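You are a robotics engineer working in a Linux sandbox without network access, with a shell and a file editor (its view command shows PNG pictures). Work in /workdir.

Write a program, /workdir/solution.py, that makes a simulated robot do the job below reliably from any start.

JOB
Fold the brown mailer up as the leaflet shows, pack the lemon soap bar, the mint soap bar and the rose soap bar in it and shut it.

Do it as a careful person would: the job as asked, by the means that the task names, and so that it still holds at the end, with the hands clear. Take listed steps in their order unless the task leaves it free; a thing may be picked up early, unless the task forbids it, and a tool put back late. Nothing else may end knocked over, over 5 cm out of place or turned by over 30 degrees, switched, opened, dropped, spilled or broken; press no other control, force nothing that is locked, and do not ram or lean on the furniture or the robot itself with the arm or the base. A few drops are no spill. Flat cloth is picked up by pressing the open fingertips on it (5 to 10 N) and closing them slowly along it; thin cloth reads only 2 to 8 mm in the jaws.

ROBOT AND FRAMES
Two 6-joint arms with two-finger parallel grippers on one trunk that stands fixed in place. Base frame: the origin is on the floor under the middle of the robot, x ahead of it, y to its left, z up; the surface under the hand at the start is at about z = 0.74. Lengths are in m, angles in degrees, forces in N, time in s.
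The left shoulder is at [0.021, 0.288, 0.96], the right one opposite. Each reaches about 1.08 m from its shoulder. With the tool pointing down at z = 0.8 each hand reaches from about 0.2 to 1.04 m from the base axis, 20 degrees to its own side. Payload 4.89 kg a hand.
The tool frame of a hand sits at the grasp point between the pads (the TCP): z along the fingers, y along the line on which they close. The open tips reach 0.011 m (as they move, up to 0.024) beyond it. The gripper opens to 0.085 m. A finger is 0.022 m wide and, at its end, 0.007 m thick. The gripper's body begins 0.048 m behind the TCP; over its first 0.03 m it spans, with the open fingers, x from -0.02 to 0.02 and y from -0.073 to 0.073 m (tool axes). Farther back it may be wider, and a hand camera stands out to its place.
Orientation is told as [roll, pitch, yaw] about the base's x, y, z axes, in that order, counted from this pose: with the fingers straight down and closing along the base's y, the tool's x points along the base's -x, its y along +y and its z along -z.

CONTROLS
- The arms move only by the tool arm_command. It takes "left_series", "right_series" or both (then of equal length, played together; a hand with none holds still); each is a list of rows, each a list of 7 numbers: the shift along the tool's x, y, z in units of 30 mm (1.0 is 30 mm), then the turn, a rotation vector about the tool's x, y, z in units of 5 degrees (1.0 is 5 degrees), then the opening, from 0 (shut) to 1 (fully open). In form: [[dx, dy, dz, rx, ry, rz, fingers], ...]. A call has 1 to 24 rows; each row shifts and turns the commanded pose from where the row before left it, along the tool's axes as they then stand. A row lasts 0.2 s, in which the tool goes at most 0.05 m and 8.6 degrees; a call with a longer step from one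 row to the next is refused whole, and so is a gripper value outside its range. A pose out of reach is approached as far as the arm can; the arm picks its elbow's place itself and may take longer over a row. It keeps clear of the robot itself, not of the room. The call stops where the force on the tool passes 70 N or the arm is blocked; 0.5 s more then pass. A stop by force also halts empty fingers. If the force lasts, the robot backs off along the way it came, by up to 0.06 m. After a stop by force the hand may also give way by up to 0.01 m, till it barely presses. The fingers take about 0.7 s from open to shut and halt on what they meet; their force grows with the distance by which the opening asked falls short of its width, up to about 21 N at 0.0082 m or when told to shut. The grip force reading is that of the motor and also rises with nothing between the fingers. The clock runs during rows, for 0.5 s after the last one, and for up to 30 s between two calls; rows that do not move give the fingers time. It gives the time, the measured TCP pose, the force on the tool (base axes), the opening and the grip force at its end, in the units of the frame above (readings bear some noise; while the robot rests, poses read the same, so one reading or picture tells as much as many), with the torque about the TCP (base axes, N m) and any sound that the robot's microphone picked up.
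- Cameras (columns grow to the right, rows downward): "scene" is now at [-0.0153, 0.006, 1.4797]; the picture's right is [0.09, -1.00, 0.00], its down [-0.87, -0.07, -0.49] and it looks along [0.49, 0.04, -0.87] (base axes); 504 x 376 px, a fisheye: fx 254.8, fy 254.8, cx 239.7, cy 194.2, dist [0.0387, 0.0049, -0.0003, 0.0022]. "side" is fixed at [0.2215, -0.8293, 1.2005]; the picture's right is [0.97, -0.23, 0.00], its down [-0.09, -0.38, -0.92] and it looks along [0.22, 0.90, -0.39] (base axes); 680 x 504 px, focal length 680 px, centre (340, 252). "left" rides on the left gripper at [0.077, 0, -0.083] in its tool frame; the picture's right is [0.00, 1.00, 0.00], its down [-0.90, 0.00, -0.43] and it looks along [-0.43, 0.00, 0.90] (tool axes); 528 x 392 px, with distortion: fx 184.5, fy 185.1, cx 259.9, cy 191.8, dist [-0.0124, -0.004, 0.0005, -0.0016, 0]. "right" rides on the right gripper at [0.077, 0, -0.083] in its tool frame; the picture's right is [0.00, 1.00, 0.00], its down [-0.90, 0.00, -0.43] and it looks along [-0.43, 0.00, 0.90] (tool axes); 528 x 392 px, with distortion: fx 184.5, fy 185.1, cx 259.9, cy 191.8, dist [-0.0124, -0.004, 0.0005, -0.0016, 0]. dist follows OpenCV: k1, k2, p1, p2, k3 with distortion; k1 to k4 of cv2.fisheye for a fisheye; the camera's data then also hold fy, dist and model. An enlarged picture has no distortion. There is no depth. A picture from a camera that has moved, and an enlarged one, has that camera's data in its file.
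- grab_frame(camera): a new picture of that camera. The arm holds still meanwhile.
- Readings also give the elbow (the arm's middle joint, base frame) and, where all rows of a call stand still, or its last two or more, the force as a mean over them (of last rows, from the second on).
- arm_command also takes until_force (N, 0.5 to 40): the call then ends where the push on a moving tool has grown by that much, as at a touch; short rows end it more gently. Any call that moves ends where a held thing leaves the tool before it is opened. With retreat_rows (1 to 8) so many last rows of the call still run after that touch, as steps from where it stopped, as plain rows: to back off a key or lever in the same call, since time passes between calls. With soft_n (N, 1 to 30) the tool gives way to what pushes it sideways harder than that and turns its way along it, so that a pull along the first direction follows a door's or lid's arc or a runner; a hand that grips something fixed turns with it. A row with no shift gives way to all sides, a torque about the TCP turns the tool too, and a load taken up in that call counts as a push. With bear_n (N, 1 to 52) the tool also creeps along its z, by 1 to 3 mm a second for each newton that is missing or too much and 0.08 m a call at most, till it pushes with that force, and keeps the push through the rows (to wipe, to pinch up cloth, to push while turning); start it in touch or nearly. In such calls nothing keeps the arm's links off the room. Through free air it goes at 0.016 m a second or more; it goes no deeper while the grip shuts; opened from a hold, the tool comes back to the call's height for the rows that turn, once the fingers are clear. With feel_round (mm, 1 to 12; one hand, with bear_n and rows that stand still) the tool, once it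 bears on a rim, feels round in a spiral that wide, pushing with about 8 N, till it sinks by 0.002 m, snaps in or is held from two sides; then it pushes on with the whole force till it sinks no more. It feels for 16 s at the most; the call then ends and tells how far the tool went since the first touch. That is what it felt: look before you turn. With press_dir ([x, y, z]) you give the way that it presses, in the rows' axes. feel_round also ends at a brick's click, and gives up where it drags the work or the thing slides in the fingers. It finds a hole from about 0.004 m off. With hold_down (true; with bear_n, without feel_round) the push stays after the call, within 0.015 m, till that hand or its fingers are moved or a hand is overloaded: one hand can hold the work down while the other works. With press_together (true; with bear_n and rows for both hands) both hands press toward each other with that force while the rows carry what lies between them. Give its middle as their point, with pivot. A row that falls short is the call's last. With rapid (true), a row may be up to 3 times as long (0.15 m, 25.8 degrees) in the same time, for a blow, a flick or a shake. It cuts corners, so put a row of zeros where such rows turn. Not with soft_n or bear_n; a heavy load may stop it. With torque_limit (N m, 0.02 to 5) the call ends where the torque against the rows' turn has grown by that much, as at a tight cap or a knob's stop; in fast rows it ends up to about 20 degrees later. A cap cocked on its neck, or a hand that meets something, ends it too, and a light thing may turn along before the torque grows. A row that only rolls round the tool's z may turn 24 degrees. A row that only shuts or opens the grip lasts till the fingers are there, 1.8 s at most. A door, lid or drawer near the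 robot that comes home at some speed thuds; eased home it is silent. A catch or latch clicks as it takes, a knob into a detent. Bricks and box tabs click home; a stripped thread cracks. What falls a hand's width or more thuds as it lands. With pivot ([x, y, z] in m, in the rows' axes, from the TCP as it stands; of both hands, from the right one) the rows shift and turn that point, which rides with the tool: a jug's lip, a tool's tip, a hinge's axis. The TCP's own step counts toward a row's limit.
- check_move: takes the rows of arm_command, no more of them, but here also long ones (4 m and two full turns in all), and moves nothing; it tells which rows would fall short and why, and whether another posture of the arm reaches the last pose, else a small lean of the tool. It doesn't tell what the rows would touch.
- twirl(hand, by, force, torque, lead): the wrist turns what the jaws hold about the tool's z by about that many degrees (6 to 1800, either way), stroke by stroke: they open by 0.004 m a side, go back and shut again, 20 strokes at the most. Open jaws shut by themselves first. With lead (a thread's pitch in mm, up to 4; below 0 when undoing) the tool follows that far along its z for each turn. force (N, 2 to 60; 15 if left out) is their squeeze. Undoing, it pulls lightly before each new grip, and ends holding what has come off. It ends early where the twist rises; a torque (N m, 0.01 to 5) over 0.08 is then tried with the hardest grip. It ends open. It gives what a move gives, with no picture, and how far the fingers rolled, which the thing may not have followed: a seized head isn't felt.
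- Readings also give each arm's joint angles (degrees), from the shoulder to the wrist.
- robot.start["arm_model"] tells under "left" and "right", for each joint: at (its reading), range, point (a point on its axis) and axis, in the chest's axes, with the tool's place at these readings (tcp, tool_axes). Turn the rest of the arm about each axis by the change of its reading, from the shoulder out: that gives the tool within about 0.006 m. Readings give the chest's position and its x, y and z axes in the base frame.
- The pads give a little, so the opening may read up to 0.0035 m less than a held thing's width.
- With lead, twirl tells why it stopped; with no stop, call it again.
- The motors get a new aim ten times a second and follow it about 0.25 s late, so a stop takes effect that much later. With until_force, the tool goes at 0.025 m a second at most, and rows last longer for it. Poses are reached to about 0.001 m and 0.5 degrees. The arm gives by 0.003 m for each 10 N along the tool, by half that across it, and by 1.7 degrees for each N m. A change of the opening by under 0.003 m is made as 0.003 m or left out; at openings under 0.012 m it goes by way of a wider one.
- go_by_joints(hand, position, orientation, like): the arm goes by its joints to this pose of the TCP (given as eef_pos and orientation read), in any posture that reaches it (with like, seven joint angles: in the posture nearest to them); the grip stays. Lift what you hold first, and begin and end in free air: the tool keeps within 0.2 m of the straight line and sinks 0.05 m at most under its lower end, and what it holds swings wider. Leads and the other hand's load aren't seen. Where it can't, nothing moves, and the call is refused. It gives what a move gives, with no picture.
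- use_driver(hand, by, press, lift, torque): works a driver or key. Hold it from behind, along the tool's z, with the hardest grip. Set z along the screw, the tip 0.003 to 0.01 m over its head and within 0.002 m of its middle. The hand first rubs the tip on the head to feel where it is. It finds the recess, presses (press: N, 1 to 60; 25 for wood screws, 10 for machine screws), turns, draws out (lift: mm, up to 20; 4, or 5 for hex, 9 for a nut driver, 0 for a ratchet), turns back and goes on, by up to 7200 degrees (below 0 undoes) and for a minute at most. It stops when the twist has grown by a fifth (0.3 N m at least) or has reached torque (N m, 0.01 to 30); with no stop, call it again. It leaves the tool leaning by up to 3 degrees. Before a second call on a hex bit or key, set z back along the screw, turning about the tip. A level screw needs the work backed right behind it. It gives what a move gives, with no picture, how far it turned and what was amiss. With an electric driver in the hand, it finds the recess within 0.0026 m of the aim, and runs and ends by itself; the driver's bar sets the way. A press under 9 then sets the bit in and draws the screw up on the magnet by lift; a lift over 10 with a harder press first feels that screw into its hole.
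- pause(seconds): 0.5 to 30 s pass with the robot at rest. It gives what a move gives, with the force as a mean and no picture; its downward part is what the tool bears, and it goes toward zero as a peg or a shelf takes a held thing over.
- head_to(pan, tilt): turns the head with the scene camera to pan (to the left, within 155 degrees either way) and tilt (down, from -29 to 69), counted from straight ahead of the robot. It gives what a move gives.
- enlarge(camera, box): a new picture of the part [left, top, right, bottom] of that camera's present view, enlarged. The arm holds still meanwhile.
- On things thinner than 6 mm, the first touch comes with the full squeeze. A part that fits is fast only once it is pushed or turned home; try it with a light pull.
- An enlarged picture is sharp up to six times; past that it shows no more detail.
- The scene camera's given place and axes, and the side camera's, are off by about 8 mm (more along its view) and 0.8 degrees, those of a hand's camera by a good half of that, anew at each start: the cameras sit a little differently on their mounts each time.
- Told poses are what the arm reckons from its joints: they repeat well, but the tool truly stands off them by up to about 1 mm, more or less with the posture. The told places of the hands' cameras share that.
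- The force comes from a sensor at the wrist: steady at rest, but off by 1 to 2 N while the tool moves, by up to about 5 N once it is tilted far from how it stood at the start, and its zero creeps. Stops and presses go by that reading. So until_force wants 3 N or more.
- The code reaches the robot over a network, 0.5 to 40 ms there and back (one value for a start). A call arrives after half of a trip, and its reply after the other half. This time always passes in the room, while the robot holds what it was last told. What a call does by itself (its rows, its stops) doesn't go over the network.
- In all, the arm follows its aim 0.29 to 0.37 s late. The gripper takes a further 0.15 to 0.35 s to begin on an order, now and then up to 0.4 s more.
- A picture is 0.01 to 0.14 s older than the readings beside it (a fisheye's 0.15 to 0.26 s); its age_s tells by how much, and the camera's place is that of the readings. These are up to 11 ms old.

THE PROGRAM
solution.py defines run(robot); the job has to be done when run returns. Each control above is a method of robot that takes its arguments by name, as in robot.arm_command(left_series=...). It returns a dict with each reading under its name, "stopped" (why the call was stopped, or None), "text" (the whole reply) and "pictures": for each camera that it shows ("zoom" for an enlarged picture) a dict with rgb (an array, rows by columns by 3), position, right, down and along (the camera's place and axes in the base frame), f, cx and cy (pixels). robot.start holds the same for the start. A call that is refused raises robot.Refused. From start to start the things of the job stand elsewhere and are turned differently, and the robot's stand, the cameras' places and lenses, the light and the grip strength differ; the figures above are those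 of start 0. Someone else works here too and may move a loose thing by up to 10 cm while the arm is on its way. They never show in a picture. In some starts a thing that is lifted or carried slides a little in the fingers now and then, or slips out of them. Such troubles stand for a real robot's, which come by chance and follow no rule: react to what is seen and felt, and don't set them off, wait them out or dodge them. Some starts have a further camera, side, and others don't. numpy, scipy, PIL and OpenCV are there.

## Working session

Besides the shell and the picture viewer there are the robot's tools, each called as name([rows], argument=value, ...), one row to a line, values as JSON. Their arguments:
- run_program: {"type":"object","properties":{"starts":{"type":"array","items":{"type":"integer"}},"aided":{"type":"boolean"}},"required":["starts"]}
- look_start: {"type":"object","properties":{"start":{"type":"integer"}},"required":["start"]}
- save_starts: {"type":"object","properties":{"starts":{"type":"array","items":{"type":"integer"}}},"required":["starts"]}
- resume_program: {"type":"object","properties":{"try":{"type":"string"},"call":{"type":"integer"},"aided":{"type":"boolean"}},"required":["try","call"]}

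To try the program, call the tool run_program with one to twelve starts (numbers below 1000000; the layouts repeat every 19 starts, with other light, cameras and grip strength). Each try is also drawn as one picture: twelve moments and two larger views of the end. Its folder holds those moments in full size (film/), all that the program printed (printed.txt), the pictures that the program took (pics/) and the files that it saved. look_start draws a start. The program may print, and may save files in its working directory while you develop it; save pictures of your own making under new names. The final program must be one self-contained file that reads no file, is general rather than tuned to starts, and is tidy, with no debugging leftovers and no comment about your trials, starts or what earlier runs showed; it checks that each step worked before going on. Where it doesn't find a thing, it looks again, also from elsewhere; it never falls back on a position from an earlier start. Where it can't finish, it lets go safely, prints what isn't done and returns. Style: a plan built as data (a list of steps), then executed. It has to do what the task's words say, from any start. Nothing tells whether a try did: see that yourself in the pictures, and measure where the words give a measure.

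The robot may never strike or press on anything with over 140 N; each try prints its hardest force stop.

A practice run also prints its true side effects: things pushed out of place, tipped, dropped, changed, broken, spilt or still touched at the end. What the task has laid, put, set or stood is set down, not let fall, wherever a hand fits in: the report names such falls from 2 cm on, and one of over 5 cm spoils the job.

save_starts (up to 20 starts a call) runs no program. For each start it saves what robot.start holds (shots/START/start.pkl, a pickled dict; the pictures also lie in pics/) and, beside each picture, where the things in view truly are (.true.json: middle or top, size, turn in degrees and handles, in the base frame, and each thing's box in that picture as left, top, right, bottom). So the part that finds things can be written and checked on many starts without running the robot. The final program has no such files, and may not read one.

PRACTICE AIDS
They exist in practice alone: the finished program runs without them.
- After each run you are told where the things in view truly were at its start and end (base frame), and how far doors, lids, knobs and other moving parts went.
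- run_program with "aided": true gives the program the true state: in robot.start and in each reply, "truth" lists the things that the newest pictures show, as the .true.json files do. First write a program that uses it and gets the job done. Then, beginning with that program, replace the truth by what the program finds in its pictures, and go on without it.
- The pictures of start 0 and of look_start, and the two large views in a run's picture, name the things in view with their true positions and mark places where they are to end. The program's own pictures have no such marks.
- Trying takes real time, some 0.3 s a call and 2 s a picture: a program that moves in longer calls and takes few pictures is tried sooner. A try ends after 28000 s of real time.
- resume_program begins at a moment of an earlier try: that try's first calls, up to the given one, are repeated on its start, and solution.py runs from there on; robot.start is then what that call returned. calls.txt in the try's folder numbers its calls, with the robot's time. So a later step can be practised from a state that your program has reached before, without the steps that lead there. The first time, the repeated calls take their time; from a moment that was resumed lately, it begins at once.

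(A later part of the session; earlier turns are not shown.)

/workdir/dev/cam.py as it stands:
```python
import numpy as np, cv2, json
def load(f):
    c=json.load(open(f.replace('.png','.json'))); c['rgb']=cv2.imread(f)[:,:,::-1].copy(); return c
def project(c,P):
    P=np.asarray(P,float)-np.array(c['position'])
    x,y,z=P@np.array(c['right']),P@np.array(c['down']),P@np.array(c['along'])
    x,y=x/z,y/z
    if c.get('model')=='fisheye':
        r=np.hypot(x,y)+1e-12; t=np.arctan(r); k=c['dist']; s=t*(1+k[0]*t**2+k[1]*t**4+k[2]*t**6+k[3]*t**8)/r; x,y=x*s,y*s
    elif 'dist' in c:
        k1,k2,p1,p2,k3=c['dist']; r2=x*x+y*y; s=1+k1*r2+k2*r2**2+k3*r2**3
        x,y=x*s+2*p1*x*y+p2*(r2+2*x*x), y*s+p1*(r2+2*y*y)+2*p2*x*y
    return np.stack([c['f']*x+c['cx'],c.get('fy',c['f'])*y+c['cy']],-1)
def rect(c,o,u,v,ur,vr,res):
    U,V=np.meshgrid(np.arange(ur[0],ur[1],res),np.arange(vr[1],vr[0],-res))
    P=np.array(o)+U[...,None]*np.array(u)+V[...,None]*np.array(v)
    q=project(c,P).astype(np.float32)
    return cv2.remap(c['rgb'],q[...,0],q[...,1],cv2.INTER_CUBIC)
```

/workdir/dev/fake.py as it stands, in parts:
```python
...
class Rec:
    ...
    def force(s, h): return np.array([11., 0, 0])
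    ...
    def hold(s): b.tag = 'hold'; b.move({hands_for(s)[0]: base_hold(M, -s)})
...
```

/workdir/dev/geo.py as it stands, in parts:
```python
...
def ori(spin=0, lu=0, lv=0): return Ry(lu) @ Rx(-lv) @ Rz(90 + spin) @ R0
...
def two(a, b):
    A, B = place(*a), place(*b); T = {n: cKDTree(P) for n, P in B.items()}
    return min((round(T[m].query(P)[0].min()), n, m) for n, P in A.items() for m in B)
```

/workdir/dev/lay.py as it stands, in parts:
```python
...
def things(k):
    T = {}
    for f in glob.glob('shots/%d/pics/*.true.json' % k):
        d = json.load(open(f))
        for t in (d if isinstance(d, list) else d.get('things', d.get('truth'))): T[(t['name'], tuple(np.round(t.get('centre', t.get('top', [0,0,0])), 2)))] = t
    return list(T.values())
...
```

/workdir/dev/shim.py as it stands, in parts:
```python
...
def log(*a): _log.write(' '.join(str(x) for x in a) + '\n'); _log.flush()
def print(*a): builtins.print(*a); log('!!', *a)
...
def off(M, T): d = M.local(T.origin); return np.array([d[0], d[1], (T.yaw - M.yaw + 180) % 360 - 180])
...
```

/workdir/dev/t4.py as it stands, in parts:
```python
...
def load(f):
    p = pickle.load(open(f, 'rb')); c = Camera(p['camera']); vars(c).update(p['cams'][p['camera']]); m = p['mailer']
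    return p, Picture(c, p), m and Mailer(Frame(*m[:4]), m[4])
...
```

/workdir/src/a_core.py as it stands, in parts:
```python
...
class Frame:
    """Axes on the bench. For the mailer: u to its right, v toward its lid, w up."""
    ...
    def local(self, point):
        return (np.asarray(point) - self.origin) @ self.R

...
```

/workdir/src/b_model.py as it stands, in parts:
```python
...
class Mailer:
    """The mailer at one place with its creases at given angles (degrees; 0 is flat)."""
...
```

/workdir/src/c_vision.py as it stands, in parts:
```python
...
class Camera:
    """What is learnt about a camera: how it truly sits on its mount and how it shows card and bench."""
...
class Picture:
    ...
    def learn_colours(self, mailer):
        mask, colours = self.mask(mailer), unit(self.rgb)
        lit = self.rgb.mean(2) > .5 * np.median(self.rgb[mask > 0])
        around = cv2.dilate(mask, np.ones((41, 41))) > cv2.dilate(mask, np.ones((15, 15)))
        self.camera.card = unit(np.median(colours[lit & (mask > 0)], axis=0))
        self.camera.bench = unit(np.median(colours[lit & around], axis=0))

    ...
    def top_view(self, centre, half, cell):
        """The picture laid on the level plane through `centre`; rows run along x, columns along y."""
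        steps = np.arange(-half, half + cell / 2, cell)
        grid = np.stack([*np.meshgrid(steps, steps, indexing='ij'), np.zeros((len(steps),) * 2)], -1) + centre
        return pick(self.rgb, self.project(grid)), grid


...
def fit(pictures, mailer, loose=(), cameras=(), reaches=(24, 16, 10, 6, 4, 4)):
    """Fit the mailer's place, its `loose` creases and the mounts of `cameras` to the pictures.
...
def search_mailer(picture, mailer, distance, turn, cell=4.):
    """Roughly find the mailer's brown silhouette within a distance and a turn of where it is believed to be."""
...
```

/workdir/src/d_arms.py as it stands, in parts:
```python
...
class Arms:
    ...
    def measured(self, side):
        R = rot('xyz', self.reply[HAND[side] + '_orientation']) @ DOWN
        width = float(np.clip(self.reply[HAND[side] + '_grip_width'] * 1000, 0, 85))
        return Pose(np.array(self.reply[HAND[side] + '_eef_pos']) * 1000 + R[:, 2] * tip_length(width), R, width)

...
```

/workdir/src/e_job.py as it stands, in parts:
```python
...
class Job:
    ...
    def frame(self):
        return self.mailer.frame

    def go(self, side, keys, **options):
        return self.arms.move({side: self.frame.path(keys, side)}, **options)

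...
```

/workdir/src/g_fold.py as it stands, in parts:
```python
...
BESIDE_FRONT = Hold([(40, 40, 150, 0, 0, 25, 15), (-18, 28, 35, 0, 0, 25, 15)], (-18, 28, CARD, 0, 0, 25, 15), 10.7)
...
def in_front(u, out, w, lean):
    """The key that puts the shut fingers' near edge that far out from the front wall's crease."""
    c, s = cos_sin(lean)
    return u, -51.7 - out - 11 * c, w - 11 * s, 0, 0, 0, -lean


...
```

View /workdir/runs/057_start10/film/06_76s.png

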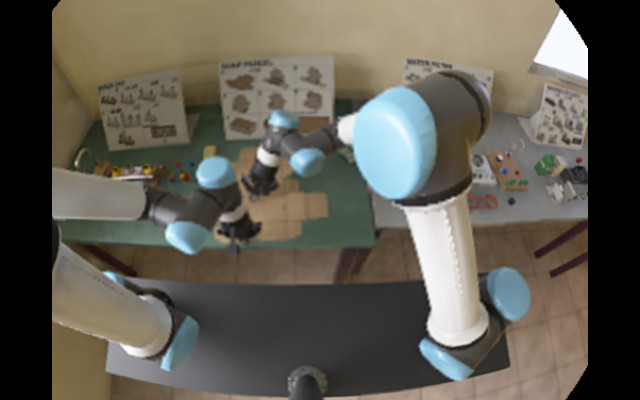

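```bash
cd /workdir && cat dev/t3.py; cat dev/top.py | head -40; cat shots/10/pics/*scene*.true.json | python3 -c "
import json,sys
d=json.load(sys.stdin)
d=d if isinstance(d,list) else d.get('things',d)
for t in d:
    if 'mailer ' not in t['name']: print(t['name'], t.get('centre'), t.get('size'))
" | head -50
```

```text
import pickle, glob, sys, time
for f in sorted(glob.glob('/workdir/src/[a-f]_*.py')): exec(open(f).read())
from lay import things
from PIL import Image
np.set_printoptions(precision=0, suppress=True, linewidth=200)
class J:
    frame = property(lambda s: s.mailer.frame)
ims = []
for k in map(int, sys.argv[1:]):
    S = pickle.load(open('shots/%d/start.pkl' % k, 'rb')); pic = Picture(Camera('scene'), S['pictures']['scene']); j = J()
    M = search_mailer(pic, Mailer(Frame(420, 0, 740, -90)), 300, 180); pic.learn_colours(M); j.mailer, q = fit([pic], M, reaches=(6, 4, 4))
    T = things(k); m = [t for t in T if t['name'] == 'brown mailer'][0]; off = j.frame.origin[:2] - np.array(m['centre'][:2]) * 1000
    j.bars = {t['name']: Frame(*(np.array(t['centre'][:2]) * 1000 + off), 757, t['yaw']) for t in T if 'soap bar' in t['name'] and 'goal' not in t['name']}
    j.clutter = Clutter(pic, j.mailer, j.bars)
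    view, grid = pic.top_view(np.array([450, 0, 740.]), 600, 2); view = np.uint8(view); free = j.clutter.distance(grid) > 0
    view[~free] = view[~free] // 2 + np.uint8([90, 0, 0]); t0 = time.time(); s = '%2d %s %.0f' % (k, place_of(j.frame), awkwardness(j, place_of(j.frame)))
    for i in range(7):
        e = next_place(j)
        if e is None: break
        s += ' -> %s (%.0f) %.0f' % (e, crowding(j, slide(place_of(j.frame), e, np.linspace(.1, 1, 10))).max(), awkwardness(j, e)); j.mailer = j.mailer.moved(Frame(*e[:2], 740, e[2]))
        for sl in j.mailer.slabs: cv2.polylines(view, [np.int32((sl[:len(sl) // 2, 1::-1] - [0, 450] + 600) / 2)], True, (255, 255, 255 - 80 * i), 1)
    for side in HAND:
        for sp, c in ((FINGER_SPOTS, (0, 255, 255)), (BODY_SPOTS, (255, 0, 255))):
            for p in spots_at(place_of(j.frame), sp * [side, 1]): cv2.circle(view, tuple(np.int32((p[::-1] - [0, 450] + 600) / 2)), 3, c, -1)
    print(s, '%.1fs' % (time.time() - t0)); im = view[::-1, ::-1][90:460, 70:530].copy(); cv2.putText(im, str(k), (3, 15), 0, .5, (255, 255, 0), 1); ims.append(cv2.resize(im, None, fx=.8, fy=.8, interpolation=cv2.INTER_AREA))
while len(ims) % 5: ims.append(ims[0] * 0)
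Image.fromarray(np.vstack([np.hstack(ims[i:i + 5]) for i in range(0, len(ims), 5)])).save('pics/r.png')
import sys; sys.path.insert(0,'dev')
from cam import *; from lay import *
from PIL import Image
ims=[]
for k in map(int, sys.argv[1:]):
    c=load('shots/%d/pics/000_scene.png'%k)
    im=rect(c,[0,0,.74],[0,-1,0],[1,0,0],(-.5,.5),(.12,.9),.0026).copy()
    cv2.putText(im,str(k),(3,15),0,.5,(255,255,0),1); ims.append(im)
while len(ims)%5: ims.append(ims[0]*0)
Image.fromarray(np.vstack([np.hstack(ims[i:i+5]) for i in range(0,len(ims),5)])).save('pics/r.png')
brown mailer [0.423, 0.16, 0.741] [0.186, 0.103, 0.003]
lemon soap bar [0.667, 0.362, 0.748] [0.042, 0.068, 0.017]
mint soap bar [0.638, -0.159, 0.748] [0.042, 0.068, 0.017]
rose soap bar [0.664, 0.032, 0.748] [0.042, 0.068, 0.017]
red ringed valve [0.55, 0.43, 0.774] [0.028, 0.028, 0.068]
blue ringed valve [0.55, 0.488, 0.774] [0.028, 0.028, 0.068]
blue button [0.62, 0.43, 0.747] [0.018, 0.018, 0.015]
spout ring [0.467, 0.455, 0.746] [0.044, 0.044, 0.012]
red button [0.62, 0.488, 0.747] [0.018, 0.018, 0.015]
valve collar [0.455, 0.535, 0.754] [0.039, 0.039, 0.028]
```

```bash
cd /workdir && cat > dev/t5.py <<'E'
import pickle, glob, sys, time
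for f in sorted(glob.glob('/workdir/src/[a-f]_*.py')): exec(open(f).read())
from lay import things
from PIL import Image
ims = []
for k in range(19):
    S = pickle.load(open('shots/%d/start.pkl' % k, 'rb')); pic = Picture(Camera('scene'), S['pictures']['scene'])
    M = search_mailer(pic, Mailer(Frame(420, 0, 740, -90)), 300, 180); pic.learn_colours(M); M, q = fit([pic], M, reaches=(6, 4, 4))
    T = things(k); m = [t for t in T if t['name'] == 'brown mailer'][0]; off = M.frame.origin[:2] - np.array(m['centre'][:2]) * 1000
    view, grid = pic.top_view(np.array([450 + off[0], off[1], 740.]), 600, 2); view = np.uint8(view).copy()
    for x in range(200, 900, 100): cv2.line(view, (70, (x + 150) // 2), (85, (x + 150) // 2), (255, 255, 0)); cv2.line(view, (515, (x + 150) // 2), (530, (x + 150) // 2), (255, 255, 0))
    im = view[::-1, ::-1][70:460, 70:530].copy(); cv2.putText(im, str(k), (23, 15), 0, .5, (255, 255, 0), 1); ims.append(cv2.resize(im, None, fx=.8, fy=.8, interpolation=cv2.INTER_AREA))
while len(ims) % 5: ims.append(ims[0] * 0)
Image.fromarray(np.vstack([np.hstack(ims[i:i + 5]) for i in range(0, len(ims), 5)])).save('pics/r.png')
E
python3 dev/t5.py
```

```text
(no output)
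```

View /workdir/pics/r.png

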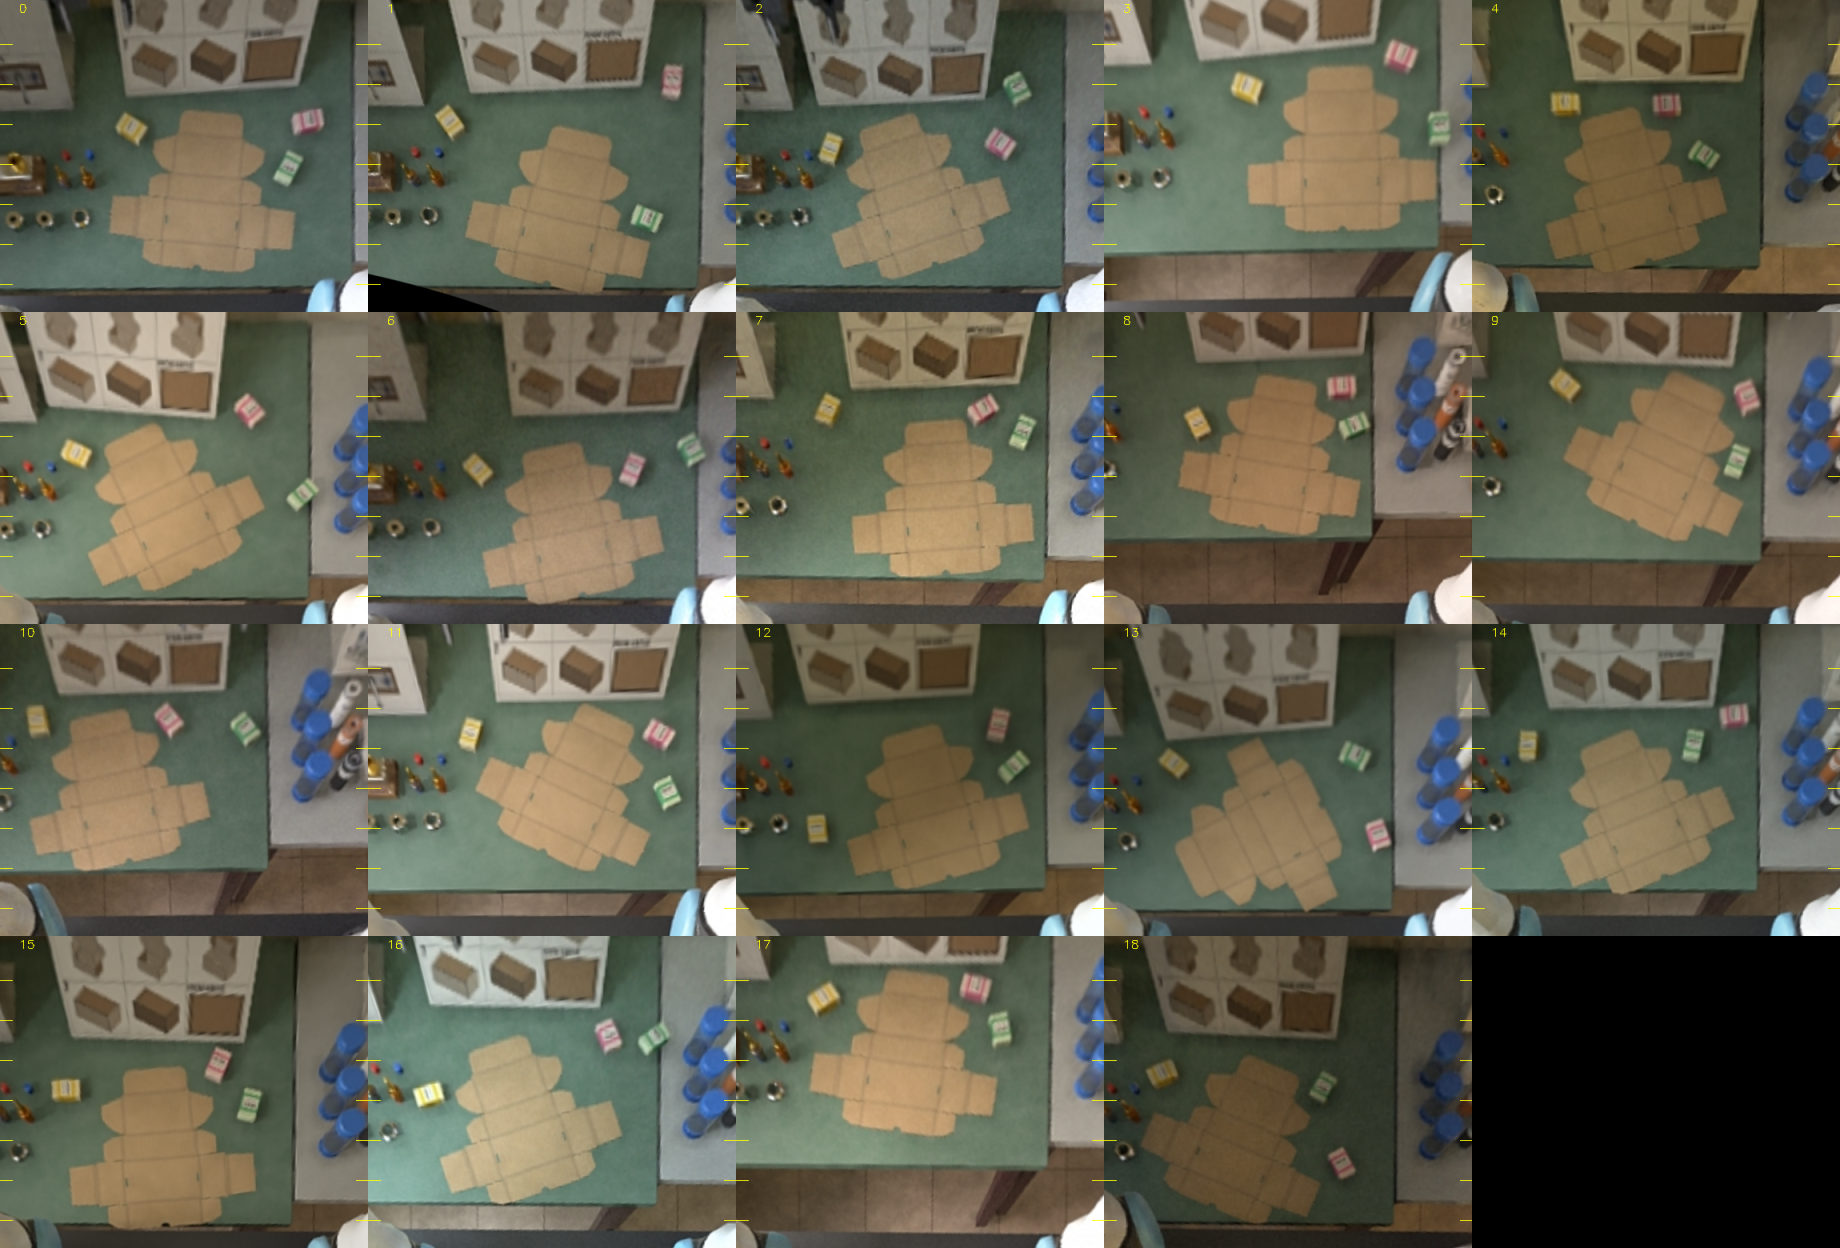

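```bash
cd /workdir && cat dev/build; cat dev/s; cat dev/l; for s in 13 6; do echo S$s; grep -A44 "== 1 " runs/057_start$s/log.txt | grep -v " bar " | cut -c1-150 | head -$((s==13?38:14)); done
```

```text
#!/usr/bin/env python3
"""build [final] [last=N] [resume=runs/x/sNN.pkl] [extra=file.py]"""
import sys, glob, zlib, base64, pickle, subprocess
o = dict((a.split('=', 1) + [''])[:2] for a in sys.argv[1:])
s = ''.join(open(f).read() for f in sorted(glob.glob('/workdir/src/*.py')))
if 'final' not in o:
    r = base64.b64encode(zlib.compress(open(o['resume'], 'rb').read())).decode() if 'resume' in o else ''
    if r: print('resume at call', pickle.load(open(o['resume'], 'rb'))['n'])
    s += open('/workdir/dev/shim.py').read() + 'RESUME = %r\nLAST = %s\n' % (r, o.get('last', None))
    if 'extra' in o: s += open(o['extra']).read()
compile(s, 'solution.py', 'exec'); open('/workdir/solution.py', 'w').write(s)
subprocess.run('python3 -m pyflakes /workdir/solution.py 2>/dev/null | grep -v redefinition', shell=True)
#!/usr/bin/env python3
"""short report on the last n runs"""
import sys, glob, re
n = int(sys.argv[1]) if len(sys.argv) > 1 else 1
last = sorted({d.split('/')[-1][:3] for d in glob.glob('/workdir/runs/*')})[-n:]
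for d in sorted(glob.glob('/workdir/runs/*')):
    if d.split('/')[-1][:3] not in last: continue
    try: L = open(d + '/log.txt').read().split('\n')
    except OSError: print(d, 'no log'); continue
    print('#####', d[9:]); step = ''; worst = [0, 0]; share = 1; fmax = (0, ''); gs = []; clicks = 0
    for i, l in enumerate(L):
        if l.startswith('=='): step = l.split()[1]
        elif l.startswith(('!!', 'ALL', 'END', 'Trace', '  File')) or 'Error' in l: print(step, l[:200])
        elif l.startswith('  next'): print(step, l)
        elif l.startswith('  fit'):
            if step != '0': share = min(share, float(l.split()[3]))
            m = re.search(r'err \[(.*?)\]', l)
            if m and step != '0': e = [float(x) for x in m.group(1).split()]; worst = [max(worst[0], abs(e[0]), abs(e[1])), max(worst[1], abs(e[2]))]
        elif l.startswith('  gauge'): gs.append(re.search(r' (-?\d+)( |$)', l).group(1))
        elif 'heard' in l:
            if 'click' in l: clicks += 1
            else: print(step, l)
        elif l.startswith('   (') and 'left the tool' not in l and step != '0': print(step, l)
        for m in re.finditer(r'F (\S+)', l):
            f = max(abs(float(x)) for x in m.group(1).split(','))
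            if f > fmax[0]: fmax = (f, step)
    print('  worst err', worst, 'share', share, 'fmax', fmax, 'clicks', clicks, 'gauges', ' '.join(gs))
#!/bin/bash
cd /workdir; for d in $(ls -d runs/* | tail -${1:-1}); do echo $d; cat $d/log.txt | cut -c1-${2:-300}; tail -1 $d/calls.txt | cut -c1-40; done; date
S13
== 1 make room round the blank (call 33, 45 s)
  next [408.7   4.3  -4.1] cost now 4803 z 740.4
 34 r -112.3,-82.9,41.4 F 1,1,1 l 104.8,169.7,40.2 F -0,-0,0 | 
 35 r -112.2,-83.1,13.5 F 0,0,1 l 105.1,169.8,12.1 F -0,-0,1 | 
 36 r -112.4,-83.3,2.5 F -2,0,15 l 105.0,169.8,2.1 F -2,2,17 | 
 37 r -143.0,-24.5,2.3 F 3,0,13 l 168.6,84.9,2.2 F -7,5,18 | M-4.6,-8.7/-26.4
 39 r 34.6,-322.9,210.9 F 0,1,1 l -11.1,315.4,209.6 F 0,-0,0 | M1.6,1.6/4.1
  fit 40 share 0.91 at [409.4   5.4  -0.5] err [1.1 0.5 0.5]  0.1s
  next [392.6  14.4 -32. ] cost now 17292 z 740.4
 43 r 112.4,-84.0,40.8 F -0,1,1 l -105.5,169.7,40.0 F 1,-0,1 | M0.4,0.3/0.2
 44 r 111.8,-83.5,12.5 F -0,0,1 l -105.3,169.7,12.3 F 0,-0,0 | 
 45 r 111.8,-83.6,2.5 F -3,-1,14 l -105.5,169.6,2.2 F -3,2,19 | 
 46 r 38.6,-120.3,2.3 F 5,3,14 l -19.1,207.7,2.2 F -8,-2,17 | M-10.8,6.3/-28.4 mint(165,-177,8/-21)
 48 r 200.4,-268.9,210.8 F -0,1,0 l -138.6,273.3,209.4 F 0,-0,-1 | M6.3,0.7/3.0
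  fit 49 share 0.92 at [398.   11.5 -29.4] err [0.3 0.3 0.4]  0.1s
  next [361.9  30.  -62.2] cost now 44667 z 740.4
 52 r 112.4,-83.8,40.9 F -0,0,0 l -105.4,169.1,40.5 F 1,-0,0 | M0.2,0.2/0.3
 53 r 112.1,-83.5,12.7 F -0,0,1 l -105.3,169.3,12.2 F 0,-0,1 | 
 54 r 112.2,-83.4,2.3 F -2,-2,15 l -105.2,169.3,2.2 F -3,-0,17 | 
 55 r 11.3,-131.6,2.4 F 5,2,12 l -37.4,198.2,2.2 F -7,-1,17 | M-32.3,-1.4/-29.6 mint(245,-92,8/24)
 57 r 337.4,-112.7,210.8 F -1,0,0 l -228.5,186.2,209.3 F -1,0,-0 | M7.7,4.8/3.2
  fit 58 share 0.99 at [369.   26.  -59.4] err [0.9 0.4 0.4]  0.1s
  next [340.  40. -95.] cost now 31848 z 740.4
 61 r 195.3,-0.2,40.9 F -1,0,1 l -194.7,-1.2,41.2 F 0,1,0 | M0.3,0.2/0.1
 62 r 195.6,-0.9,12.5 F -1,1,1 l -194.7,-0.6,13.2 F -0,-0,1 | 
 63 r 195.7,-0.6,2.4 F -1,-3,15 l -194.5,-0.5,2.1 F -3,-2,20 | 
   (64 stopped in row 8 (left hand): the force on the tool passed its limit at 70 )
!! Trouble while trying to make room round the blank: stopped in row 8 (left hand): the force on the tool passed its limit at 70 N (the readings are f
 65 r 190.2,-32.2,250.0 F -0,0,-0 | M-2.6,-0.5/-6.7
  fit 68 share 0.99 at [366.7  27.7 -66.2] err [0.1 0.8 0.2]  0.1s
  next [340.  40. -95.] cost now 16564 z 740.4
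 69 r 195.8,-1.1,40.5 F -1,1,1 l -195.4,-0.5,39.9 F -0,0,0 | M-0.1,0.6/0.2
 70 r 196.0,-0.4,12.2 F -1,0,1 l -195.2,-0.1,12.5 F -0,-0,1 | 
 71 r 196.0,-0.2,2.4 F -1,-3,16 l -195.0,0.2,1.9 F -2,-2,20 | 
   (72 stopped in row 13 (left hand): the force on the tool passed its limit at 70)
!! Trouble while trying to make room round the blank: stopped in row 13 (left hand): the force on the tool passed its limit at 70 N (the readings are 
S6
== 1 make room round the blank (call 33, 45 s)
  next [340. -30. -85.] cost now 5640 z 740.2
 34 r 195.3,-0.4,41.1 F 0,-0,0 l -195.7,-0.4,39.9 F -0,0,-0 | 
 35 r 195.3,-0.2,12.3 F 1,-0,0 l -195.5,-0.1,12.4 F -0,0,-0 | 
 36 r 195.2,0.0,2.3 F 0,-3,18 l -195.4,-0.1,2.4 F -3,-2,19 | 
   (37 stopped in row 8 (left hand): the force on the tool passed its limit at 70 )
!! Trouble while trying to make room round the blank: stopped in row 8 (left hand): the force on the tool passed its limit at 70 N (the readings are f
 38 r 190.2,6.9,249.9 F 1,0,0 | M-8.0,22.1/-4.5
  fit 41 share 0.98 at [329.  -40.2 -82. ] err [-0.1  0.1  0. ]  0.1s
  next [340. -30. -85.] cost now 448 z 740.2
 42 r 195.0,-0.5,40.1 F 1,-0,0 l -194.1,-0.5,39.5 F -1,1,0 | M-0.5,0.1/-0.1
 43 r 195.3,-0.3,11.8 F 1,1,1 l -193.9,-0.5,12.1 F -1,0,-0 | 
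 44 r 195.5,0.3,2.2 F 1,-3,19 l -193.8,-0.7,2.3 F -3,-3,22 | 
 45 r 188.5,2.8,2.3 F 8,-1,18 l -201.3,19.7,2.3 F -0,-8,23 | M-5.8,10.3/-2.2
```

```bash
cd /workdir && cat > dev/x1.py <<'E'
def before(job):
    length = 61.5
    key = lambda out, w, lean=-4: in_front(28, out, w, lean)
    job.hold(1, BESIDE_FRONT, look=False)
    job.go(-1, [(140, -100, 200, 0, 0, 0, 4), key(length + 5, 100), key(length + 5, 30)])
    try:
        for p in [(length + 5, w) for w in (25, 7, 3, 1, 0, -1)] + [(length + gap, -1) for gap in (4, 3, 2, 1, 0, -1, -2, -3, -4)]:
            job.go(-1, [key(*p)]); log('     ', p, key(*p)[:3], job.arms.reply['left_torque'], job.arms.reply['left_joint angles'])
    except Trouble as t: log(job.arms.reply['text'])
    job.robot.grab_frame(camera='left')
E
dev/build resume=runs/057_start18/s02.pkl last=2 extra=dev/x1.py
```

```text
resume at call 52
```

resume_program(try="057_start18", call=52, aided=true)

```text
start 18: the program ran to its end; ended at 107 s after 17 calls; force stops 1, the hardest at 70 N; side effects: parcel is still touched; picture: runs/058_start18/film.png
truly, at the start (base frame, m): brown mailer middle [0.337, 0.144, 0.741], turned -112.0 degrees; lemon soap bar middle [0.556, 0.312, 0.748], turned -155.0 degrees; brown mailer inside top [0.341, 0.143, 0.743], turned -112.0 degrees; mint soap bar middle [0.525, -0.083, 0.748], turned 61.0 degrees; rose soap bar middle [0.339, -0.131, 0.748], turned -61.0 degrees; red button middle [0.52, 0.438, 0.747], turned -90.0 degrees; blue ringed valve middle [0.45, 0.438, 0.774], turned -90.0 degrees; blue button middle [0.52, 0.38, 0.747], turned -90.0 degrees; red ringed valve middle [0.45, 0.38, 0.774], turned -90.0 degrees; valve collar middle [0.355, 0.485, 0.754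], turned -90.0 degrees; spout ring middle [0.367, 0.405, 0.746], turned -90.0 degrees; mixer tap leaflet middle [0.734, 0.63, 0.873], turned -90.0 degrees; brown mailer left inner wall middle [0.411, 0.323, 0.741], turned to -0.0 degrees (shut 90.0, open 0.0); valve collar middle [0.355, 0.56, 0.754], turned -90.0 degrees; brown mailer left wall top middle [0.398, 0.292, 0.741], turned to -0.0 degrees (shut 90.0, open 0.0); brown mailer right lid wing middle [0.449, -0.016, 0.741], turned to 0.0 degrees (shut 90.0, open 0.0)
truly, at the end (base frame, m): brown mailer middle [0.359, 0.132, 0.741], turned -106.0 degrees; lemon soap bar middle [0.556, 0.312, 0.748], turned -155.0 degrees; brown mailer inside top [0.363, 0.131, 0.743], turned -106.0 degrees; mint soap bar middle [0.525, -0.083, 0.748], turned 61.0 degrees; rose soap bar middle [0.339, -0.131, 0.748], turned -61.0 degrees; brown mailer front wall middle [0.28, 0.155, 0.741], turned to 0.0 degrees (shut 90.0, open 0.0); brown mailer back wall middle [0.439, 0.11, 0.741], turned to 0.0 degrees (shut 90.0, open 0.0); brown mailer left front ear middle [0.312, 0.263, 0.741], turned to 0.0 degrees (shut 90.0, open 0.0); brown mailer left back ear middle [0.469, 0.218, 0.741], turned to 0.0 degrees (shut 90.0, open 0.0); brown mailer left outer wall middle [0.394, 0.253, 0.741], turned to 0.1 degrees (shut 90.0, open 0.0); brown mailer right back ear middle [0.407, 0.002, 0.742], turned to 0.0 degrees (shut 90.0, open 0.0); brown mailer lid middle [0.518, 0.087, 0.741], turned to -0.0 degrees (shut 90.0, open 0.0); brown mailer right outer wall middle [0.325, 0.012, 0.742], turned to 0.0 degrees (shut 90.0, open 0.0); brown mailer right front ear middle [0.25, 0.047, 0.741], turned to 0.0 degrees (shut 90.0,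 open 0.0); brown mailer left wall top middle [0.403, 0.286, 0.742], turned to -0.3 degrees (shut 90.0, open 0.0); brown mailer left lid wing middle [0.546, 0.188, 0.741], turned to 0.0 degrees (shut 90.0, open 0.0)
truly, parts that move: brown mailer left inner wall turns from 90 (shut) to 0 (open) degrees: -0 at the start, -0 to 0.5 on the way, 0.3 at the end; brown mailer left wall top turns from 90 (shut) to 0 (open) degrees: -0 at the start, -0.4 to -0 on the way, -0.3 at the end; brown mailer right lid wing turns from 90 (shut) to 0 (open) degrees: 0 at the start, 0 to 0 on the way, -0 at the end; brown mailer left outer wall turns from 90 (shut) to 0 (open) degrees: -0 at the start, -0 to 0.1 on the way, 0.1 at the end; brown mailer back wall turns from 90 (shut) to 0 (open) degrees: -0 at the start, -0 to -0 on the way, 0 at the end; brown mailer right back ear turns from 90 (shut) to 0 (open) degrees: 0 at the start, 0 to 0 on the way, 0 at the end; brown mailer front wall turns from 90 (shut) to 0 (open) degrees: 0 at the start, 0 to 0 on the way, 0 at the end; brown mailer left back ear turns from 90 (shut) to 0 (open) degrees: 0 at the start, 0 to 0 on the way, 0 at the end
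```

```bash
cd /workdir && dev/l 1 220
```

```text
runs/058_start18
 55 r -18.4,27.4,35.5 F -1,0,1 | M-0.4,1.3/0.1 lemo(-228,140,8/-49) mint(160,220,8/-13) rose(258,55,8/45)
 56 r -18.6,27.3,11.9 F -1,1,1 | 
 57 r -18.6,27.4,5.1 F 6,-5,32 | 
 58 l -27.5,-129.7,31.7 F 0,0,-0 | 
 59 l -27.8,-129.2,26.0 F 1,-0,0 | 
      (66.5, 25) (28, np.float64(-129.17320455285807), np.float64(25.76732121118538)) [0.07, -0.03, -0.01] [23.0, -1.0, 0.0, 153.5, 148.6, 89.5, 6.8]
 60 l -27.4,-129.5,8.0 F 1,0,0 | 
      (66.5, 7) (28, np.float64(-129.17320455285807), np.float64(7.767321211185378)) [0.11, 0.0, -0.01] [23.1, 4.0, 0.0, 154.5, 154.6, 89.5, 6.9]
 61 l -27.5,-129.0,4.1 F 0,0,0 | 
      (66.5, 3) (28, np.float64(-129.17320455285807), np.float64(3.7673212111853784)) [0.04, 0.0, 0.0] [23.0, 5.2, 0.0, 154.6, 155.9, 89.5, 6.9]
 62 l -27.5,-129.4,2.1 F 0,-0,0 | 
      (66.5, 1) (28, np.float64(-129.17320455285807), np.float64(1.7673212111853784)) [0.0, -0.02, 0.0] [23.1, 5.7, 0.0, 154.7, 156.5, 89.5, 7.0]
 63 l -27.8,-128.9,1.2 F 0,-1,5 | 
      (66.5, 0) (28, np.float64(-129.17320455285807), np.float64(0.7673212111853783)) [0.06, -0.09, 0.0] [23.0, 6.0, 0.0, 154.8, 156.9, 89.5, 6.9]
 64 l -27.8,-129.0,1.2 F -1,-0,3 | 
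      (66.5, -1) (28, np.float64(-129.17320455285807), np.float64(-0.23267878881462167)) [0.08, -0.13, 0.02] [23.0, 6.0, 0.0, 154.8, 157.0, 89.5, 6.9]
 65 l -27.8,-129.0,1.2 F 0,-3,7 | 
      (65.5, -1) (28, np.float64(-128.17320455285807), np.float64(-0.23267878881462167)) [0.09, -0.05, 0.0] [23.0, 6.0, 0.0, 154.7, 156.9, 89.5, 6.9]
 66 l -27.9,-128.5,1.3 F 1,-5,9 | 
      (64.5, -1) (28, np.float64(-127.17320455285807), np.float64(-0.23267878881462167)) [0.01, -0.03, 0.01] [22.9, 6.0, 0.0, 154.6, 156.7, 89.4, 6.8]
 67 l -27.9,-127.9,1.1 F -1,-4,8 | 
      (63.5, -1) (28, np.float64(-126.17320455285807), np.float64(-0.23267878881462167)) [0.1, -0.02, 0.01] [23.0, 6.1, 0.0, 154.5, 156.6, 89.5, 6.9]
   (68 stopped in row 1 (left hand): the force on the tool passed its limit at 70 )
clock: 106.7
left_eef_pos: [0.246, 0.1936, 0.765]
left_orientation: [0.0, 4.1, -16.1]
left_force: [-1.5, 0.3, 0.4]
left_torque: [0.0, -0.13, -0.02]
left_grip_width: 0.0
left_grasp_force: 26.4
left_joint angles: [22.8, 6.0, 0.0, 154.3, 156.3, 89.5, 6.7]
left_elbow: [0.0981, 0.3961, 1.3831]
right_eef_pos: [0.3926, 0.1306, 0.7665]
right_orientation: [26.7, 13.3, -9.2]
right_force: [-1.3, 1.4, 4.6]
right_torque: [-0.24, -0.04, 0.04]
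right_grip_width: 0.0
right_grasp_force: 22.6
right_joint angles: [36.5, 37.5, 0.0, 112.7, 161.7, 62.6, 51.7]
right_elbow: [0.2639, -0.2609, 1.2969]
left joints allow a turn about the tool's z of: [180.0, -160.0]
chest position: [0.0002, -0.0001, 0.96]
chest axes: [[1.0, 0.0, -0.0002], [0.0, 1.0, 0.0002], [0.0002, -0.0002, 1.0]]
head pan, tilt: [0.0, 60.0]
stops so far: 1, the hardest at 70 N
stopped in row 1 (left hand): the force on the tool passed its limit at 70 N (the readings are from after the stop); the commanded pose is now the measured one
ALL 
END 106.7
69 106.7 s grab_frame
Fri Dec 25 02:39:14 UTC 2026
```

```bash
cd /workdir && grep -B12 -A3 "(170 " runs/057_start1/log.txt | cut -c1-190; echo; grep -B12 -A30 "(244 " runs/057_start13/log.txt | cut -c1-190; echo; grep -A22 "== 10" runs/056_start7/log.txt | cut -c1-190
```

```text
== 10 fold the right side wall up and roll it in (call 158, 368 s)
 159 l -29.9,-5.0,40.3 F 1,0,-0 | 
 160 l -20.9,0.3,11.6 F 1,0,-1 | 
 161 l -21.1,0.3,5.1 F -1,-4,24 | 
  fit 162 share 0.83 at [ 365.    26.  -100.3] err [0.9 0.1 0.1] l-1 tf-0 rlw-1 llw-0 0.1s
 163 r 240.6,-11.8,29.4 F 0,1,1 | 
 164 r 233.6,-11.6,0.1 F 9,1,5 | 
 165 r 194.8,-12.0,60.3 F 4,-1,6 | RIW=57 RWT=10
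 166 r 242.8,-11.7,19.7 F 0,0,1 | RIW=25 RWT=1
 167 r 242.8,-11.4,3.1 F -0,0,2 | 
 168 r 54.3,-12.0,91.6 F 2,-0,2 | RIW=53 ROW=90 RWT=12
 169 r 75.6,14.3,47.8 F -0,-1,2 w44.7 | RIW=118 ROW=87 RWT=9
   (170 stopped in row 5 (left hand): the force on the tool passed its limit at 70 )
!! Trouble while trying to fold the right side wall up and roll it in: stopped in row 5 (left hand): the force on the tool passed its limit at 70 N (the readings are from after the stop)
 171 r 85.8,-20.0,250.3 F -0,-0,1 w27.6 | BW=85 M1.8,-5.4/-4.9 RBE=89 ROW=50
 172 l -37.5,-7.6,249.1 F 1,1,-1 | RIW=71 RWT=18

== 11 fold the left side wall up and roll it in (call 232, 512 s)
 233 r 29.4,-4.4,39.7 F -0,-1,0 | 
 234 r 21.5,0.6,10.9 F -0,0,0 | 
 235 r 21.1,1.1,4.9 F 2,-3,24 | 
  fit 236 share 0.78 at [348.1  41.5 -92.4] err [0.3 0.2 0.6] l0 tf0 rlw0 llw0 0.1s
 237 l -240.4,-12.2,29.3 F -1,-0,0 | 
 238 l -233.0,-11.9,-0.2 F -7,-0,4 | 
 239 l -195.6,-11.8,59.5 F -4,-1,4 | LIW=54 LWT=11
 240 l -243.5,-12.4,19.0 F -0,-1,0 | LIW=24 LWT=1
 241 l -243.4,-12.1,3.0 F 1,1,1 | 
 242 l -54.0,-12.5,91.1 F -1,-1,2 | LIW=54 LWT=12
 243 l -75.3,14.0,47.8 F 0,2,2 w45.2 | LIW=118 LOW=87 LWT=9
   (244 stopped in row 5 (right hand): the force on the tool passed its limit at 70)
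!! Trouble while trying to fold the left side wall up and roll it in: stopped in row 5 (right hand): the force on the tool passed its limit at 70 N (the readings are from after the stop)
 245 r 39.3,-6.6,249.4 F -0,-0,-0 | LBE=90 LIW=127 LOW=90 LWT=43 M2.5,0.4/0.2
 246 l -84.5,-19.5,250.3 F -0,4,0 w17.5 | L=-3 LIW=129 LWT=37 M-6.1,-40.5/1.3
   (247 stopped in row 3 (left hand): the force on the tool passed its limit at 95 )
!! Trouble while recovering: stopped in row 3 (left hand): the force on the tool passed its limit at 95 N (the readings are from after the stop)
  fit 248 share 0.11 at [344.   40.9 -96.3] err [-10.9 -27.4   1.9] l1 tf-7 rlw-0 llw5 0.1s
  fit 251 share 0.55 at [427.8  36.  -96.8] err [  -5.8 -111.3    2.5] l-7 tf-2 rlw-12 llw0 0.1s
   (252 stopped in row 3 (right hand): the force on the tool passed its limit at 92)
!! Trouble while trying to fold the left side wall up and roll it in: stopped in row 3 (right hand): the force on the tool passed its limit at 92 N (the readings are from after the stop)
   (253 stopped in row 3 (right hand): the force on the tool passed its limit at 10)
!! Trouble while recovering: stopped in row 3 (right hand): the force on the tool passed its limit at 101 N (the readings are from after the stop)
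  fit 254 share 0.45 at [437.8  15.5 -98. ] err [ -18.1 -109.4    4.3] l15 tf14 rlw-32 llw8 0.1s
  fit 257 share 0.49 at [438.   26.5 -97.5] err [  -8.2 -108.     3.8] l10 tf4 rlw-36 llw8 0.1s
  fit 260 share 0.47 at [438.   26.3 -97.5] err [  -8.4 -108.     3.7] l10 tf0 rlw-35 llw6 0.1s
!! Trouble while recovering: the mailer is not seen in the shape that it should have
   (263 stopped in row 4 (left hand): the held thing left the tool; the commanded p)
 264 r 35.5,-1.2,36.2 F -1,0,0 | L=0 M30.6,-54.5/13.6 RIW=93 RWT=86
   (265 stopped in row 1 (right hand): the force on the tool changed by as much as )
 265 r 31.6,0.8,24.1 F -1,0,-1 | BW=85 M31.0,-52.8/13.9
!! Trouble while trying to fold the left side wall up and roll it in: something is in the way of the holding hand
   (266 heard: thud)
 266 r 48.3,-8.2,250.8 F -0,-0,-0 | BW=88 L=-2 M69.8,-35.8/3.9 RIW=96 RWT=83 TF=47
 267 r 354.4,33.1,210.9 F -1,-0,-0 l -281.6,-42.5,210.3 F -0,-0,1 | M79.8,-35.6/4.8
  fit 268 share 0.24 at [383.8   6.9 -92.1] err [45.9  0.9  0.1] l-5 tf0 rlw-21 llw0 0.1s
  fit 271 share 0.77 at [382.7 -38.9 -92.2] err [0.1 0.3 0.2] l-2 tf41 rlw-1 llw0 0.1s
!! Not done: fold the left side wall up and roll it in
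ALL BW=88 FW=88 L=-2 LBE=90 LFE=89 LIW=129 LOW=90 LWT=37 RBE=90 RFE=91 RIW=96 ROW=90 RWT=83 TF=47
END 566.6

== 10 fold the right side wall up and roll it in (call 158, 356 s)
 159 l -30.0,-4.3,38.7 F 0,-1,0 | 
 160 l -21.4,0.5,10.6 F 0,-1,-0 | 
 161 l -21.2,0.6,4.7 F -2,-5,26 | 
  fit 162 share 0.76 at [379.8 -16.6 -92.3] err [ 1.1 -0.1  0.1] l-2 tf-1 rlw-1 llw0 0.1s
 163 r 240.9,-12.0,28.9 F -0,-0,1 | M1.2,-0.2/0.1
 164 r 233.6,-11.9,0.1 F 8,-3,3 | 
 165 r 194.9,-11.9,59.9 F 4,1,5 | RIW=56 RWT=10
 166 r 243.6,-12.3,19.4 F -2,-0,1 | RIW=25 RWT=1
 167 r 243.7,-12.2,3.5 F -0,0,0 | 
 168 r 54.7,-11.4,91.5 F 2,-0,1 | RIW=53 ROW=90 RWT=12
 169 r 76.4,14.4,47.9 F 2,-2,1 w45.1 | RIW=118 ROW=87 RWT=9
   (170 stopped in row 5 (right hand): the held thing left the tool; the commanded )
 171 r 88.9,21.5,26.0 F 3,0,2 w15.9 | M2.3,0.7/0.1 RBE=90 RIW=126 ROW=90 RWT=45
 172 l -21.4,1.0,10.7 F 0,-1,-0 r 89.7,20.8,24.1 F 4,-0,2 w10.8 | M1.0,-0.5/0.4 RIW=123 RWT=54
 173 r 89.9,20.4,16.5 F 7,-0,15 w9.2 | M-0.1,0.6/-0.4 RIW=119 RWT=60
   (174 heard: click)
 174 r 89.8,20.3,14.3 F 4,-1,20 w9.7 | RIW=100 RWT=80
 175 r 90.0,20.1,13.1 F 4,-0,28 w9.7 | RIW=93 RWT=88
 176 r 199.5,-20.7,180.0 F -1,-1,-0 | M0.1,-0.4/0.0
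  fit 179 share 0.94 at [379.8 -16.8 -92.4] err [ 0.  -0.2  0.4] l-0 tf-2 rlw-2 llw7 0.1s
  gauge right outer wall 90 
== 11 fold the left side wall up and roll it in (call 179, 396 s)
```

```bash
cd /workdir && sed -n 70,90p dev/geo.py; cat > dev/t6.py <<'E'
from geo import *
def P(key, side):
    u, v, w, wd, spin, lu, lv = key
    return (side * u, v, w), ori(side * spin, side * lu, lv), wd
def astride(inner, outer, w, tilt=1.): return (inner + outer) / 2, 33 * tilt - 12, w, outer - inner, 0, 0, -36 * tilt
keys = [(54, -12, 92, 0, 0, 0, 0)] + [astride(*k) for k in ((54, 75, 92, 0), (54, 112, 92, 0), (49, 110, 78, .2), (48, 108, 66, .4), (50, 104, 56, .6), (53, 98, 48, .8), (57, 97, 43, .9), (62, 97, 39), (72, 97, 32), (78, 97, 27), (82, 97, 25), (86.2, 93.2, 14))]
H = (21, 1, 5, 0, 37, 14, -7)
for k in keys: print(np.round(k), two(P(k, 1), P(H, -1)))
E
python3 dev/t6.py; ls runs/057_start1/film runs/057_start13/film; sed -n 169,171p runs/057_start1/calls.txt
```

```text
def two(a, b):
    A, B = place(*a), place(*b); T = {n: cKDTree(P) for n, P in B.items()}
    return min((round(T[m].query(P)[0].min()), n, m) for n, P in A.items() for m in B)
[ 54 -12  92   0   0   0   0] (18, 'link+', 'body')
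[ 64. -12.  92.  21.   0.   0.   0.] (27, 'link+', 'block')
[ 83. -12.  92.  58.   0.   0.   0.] (31, 'pad+', 'link-')
[80. -5. 78. 61.  0.  0. -7.] (20, 'link+', 'link-')
[ 78.   1.  66.  60.   0.   0. -14.] (16, 'link+', 'link-')
[ 77.   8.  56.  54.   0.   0. -22.] (11, 'link+', 'link-')
[ 76.  14.  48.  45.   0.   0. -29.] (5, 'link+', 'link-')
[ 77.  18.  43.  40.   0.   0. -32.] (4, 'link+', 'link-')
[ 80.  21.  39.  35.   0.   0. -36.] (5, 'link+', 'link-')
[ 84.  21.  32.  25.   0.   0. -36.] (8, 'link+', 'link-')
[ 88.  21.  27.  19.   0.   0. -36.] (10, 'link+', 'link-')
[ 90.  21.  25.  15.   0.   0. -36.] (13, 'link+', 'link-')
[ 90.  21.  14.   7.   0.   0. -36.] (17, 'link+', 'link-')
runs/057_start1/film:
00_0s.png
01_24s.png
02_45s.png
03_65s.png
04_98s.png
05_125s.png
06_157s.png
07_206s.png
08_273s.png
09_335s.png
10_418s.png
11_493s.png

runs/057_start13/film:
00_0s.png
01_26s.png
02_48s.png
03_101s.png
04_132s.png
05_172s.png
06_217s.png
07_276s.png
08_348s.png
09_483s.png
10_550s.png
11_567s.png
169 390.3 s arm_command
170 391.9 s arm_command
171 396.9 s arm_command
```

```bash
cd /workdir && cat > dev/x1.py <<'E'
def attempt(job, tag, side, keys, **o):
    try: job.go(side, keys, **o); log('   ok', tag)
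    except Trouble as t: log('   FAIL', tag, job.frame.local(job.arms.measured(side).tip), job.force(side))
def before(job):
    length = 61.5
    key = lambda out, w, lean=-4, u=28: in_front(u, out, w, lean)
    job.hold(1, BESIDE_FRONT, look=False)
    job.go(-1, [(140, -100, 200, 0, 0, 0, 4), key(length + 5, 100), key(length + 5, 30)])
    for depth, lean in ((-1, -4), (-3, -4), (-1, -12), (-1, 4)):
        job.go(-1, [key(100, 10, lean), key(100, 3, lean), key(100, 1, lean), key(100, depth, lean)])
        attempt(job, ('outward on bench', depth, lean), -1, [key(80, depth, lean)], step=3)
        attempt(job, ('inward on bench', depth, lean), -1, [key(100, depth, lean)], step=3)
    job.go(-1, [key(100, 10), key(length + 5, 10), key(length + 5, 3), key(length + 5, 1.2)])
    attempt(job, 'edge off bench', -1, [key(length + gap, 1.2) for gap in (4, 1, -1, -4)])
    attempt(job, 'rise', -1, [key(length -4, w) for w in (2.5, 5, 8)])
    job.go(-1, [key(length + 10, 8), key(100, 30)])
E
dev/build resume=runs/057_start18/s02.pkl last=2 extra=dev/x1.py
```

```text
resume at call 52
```

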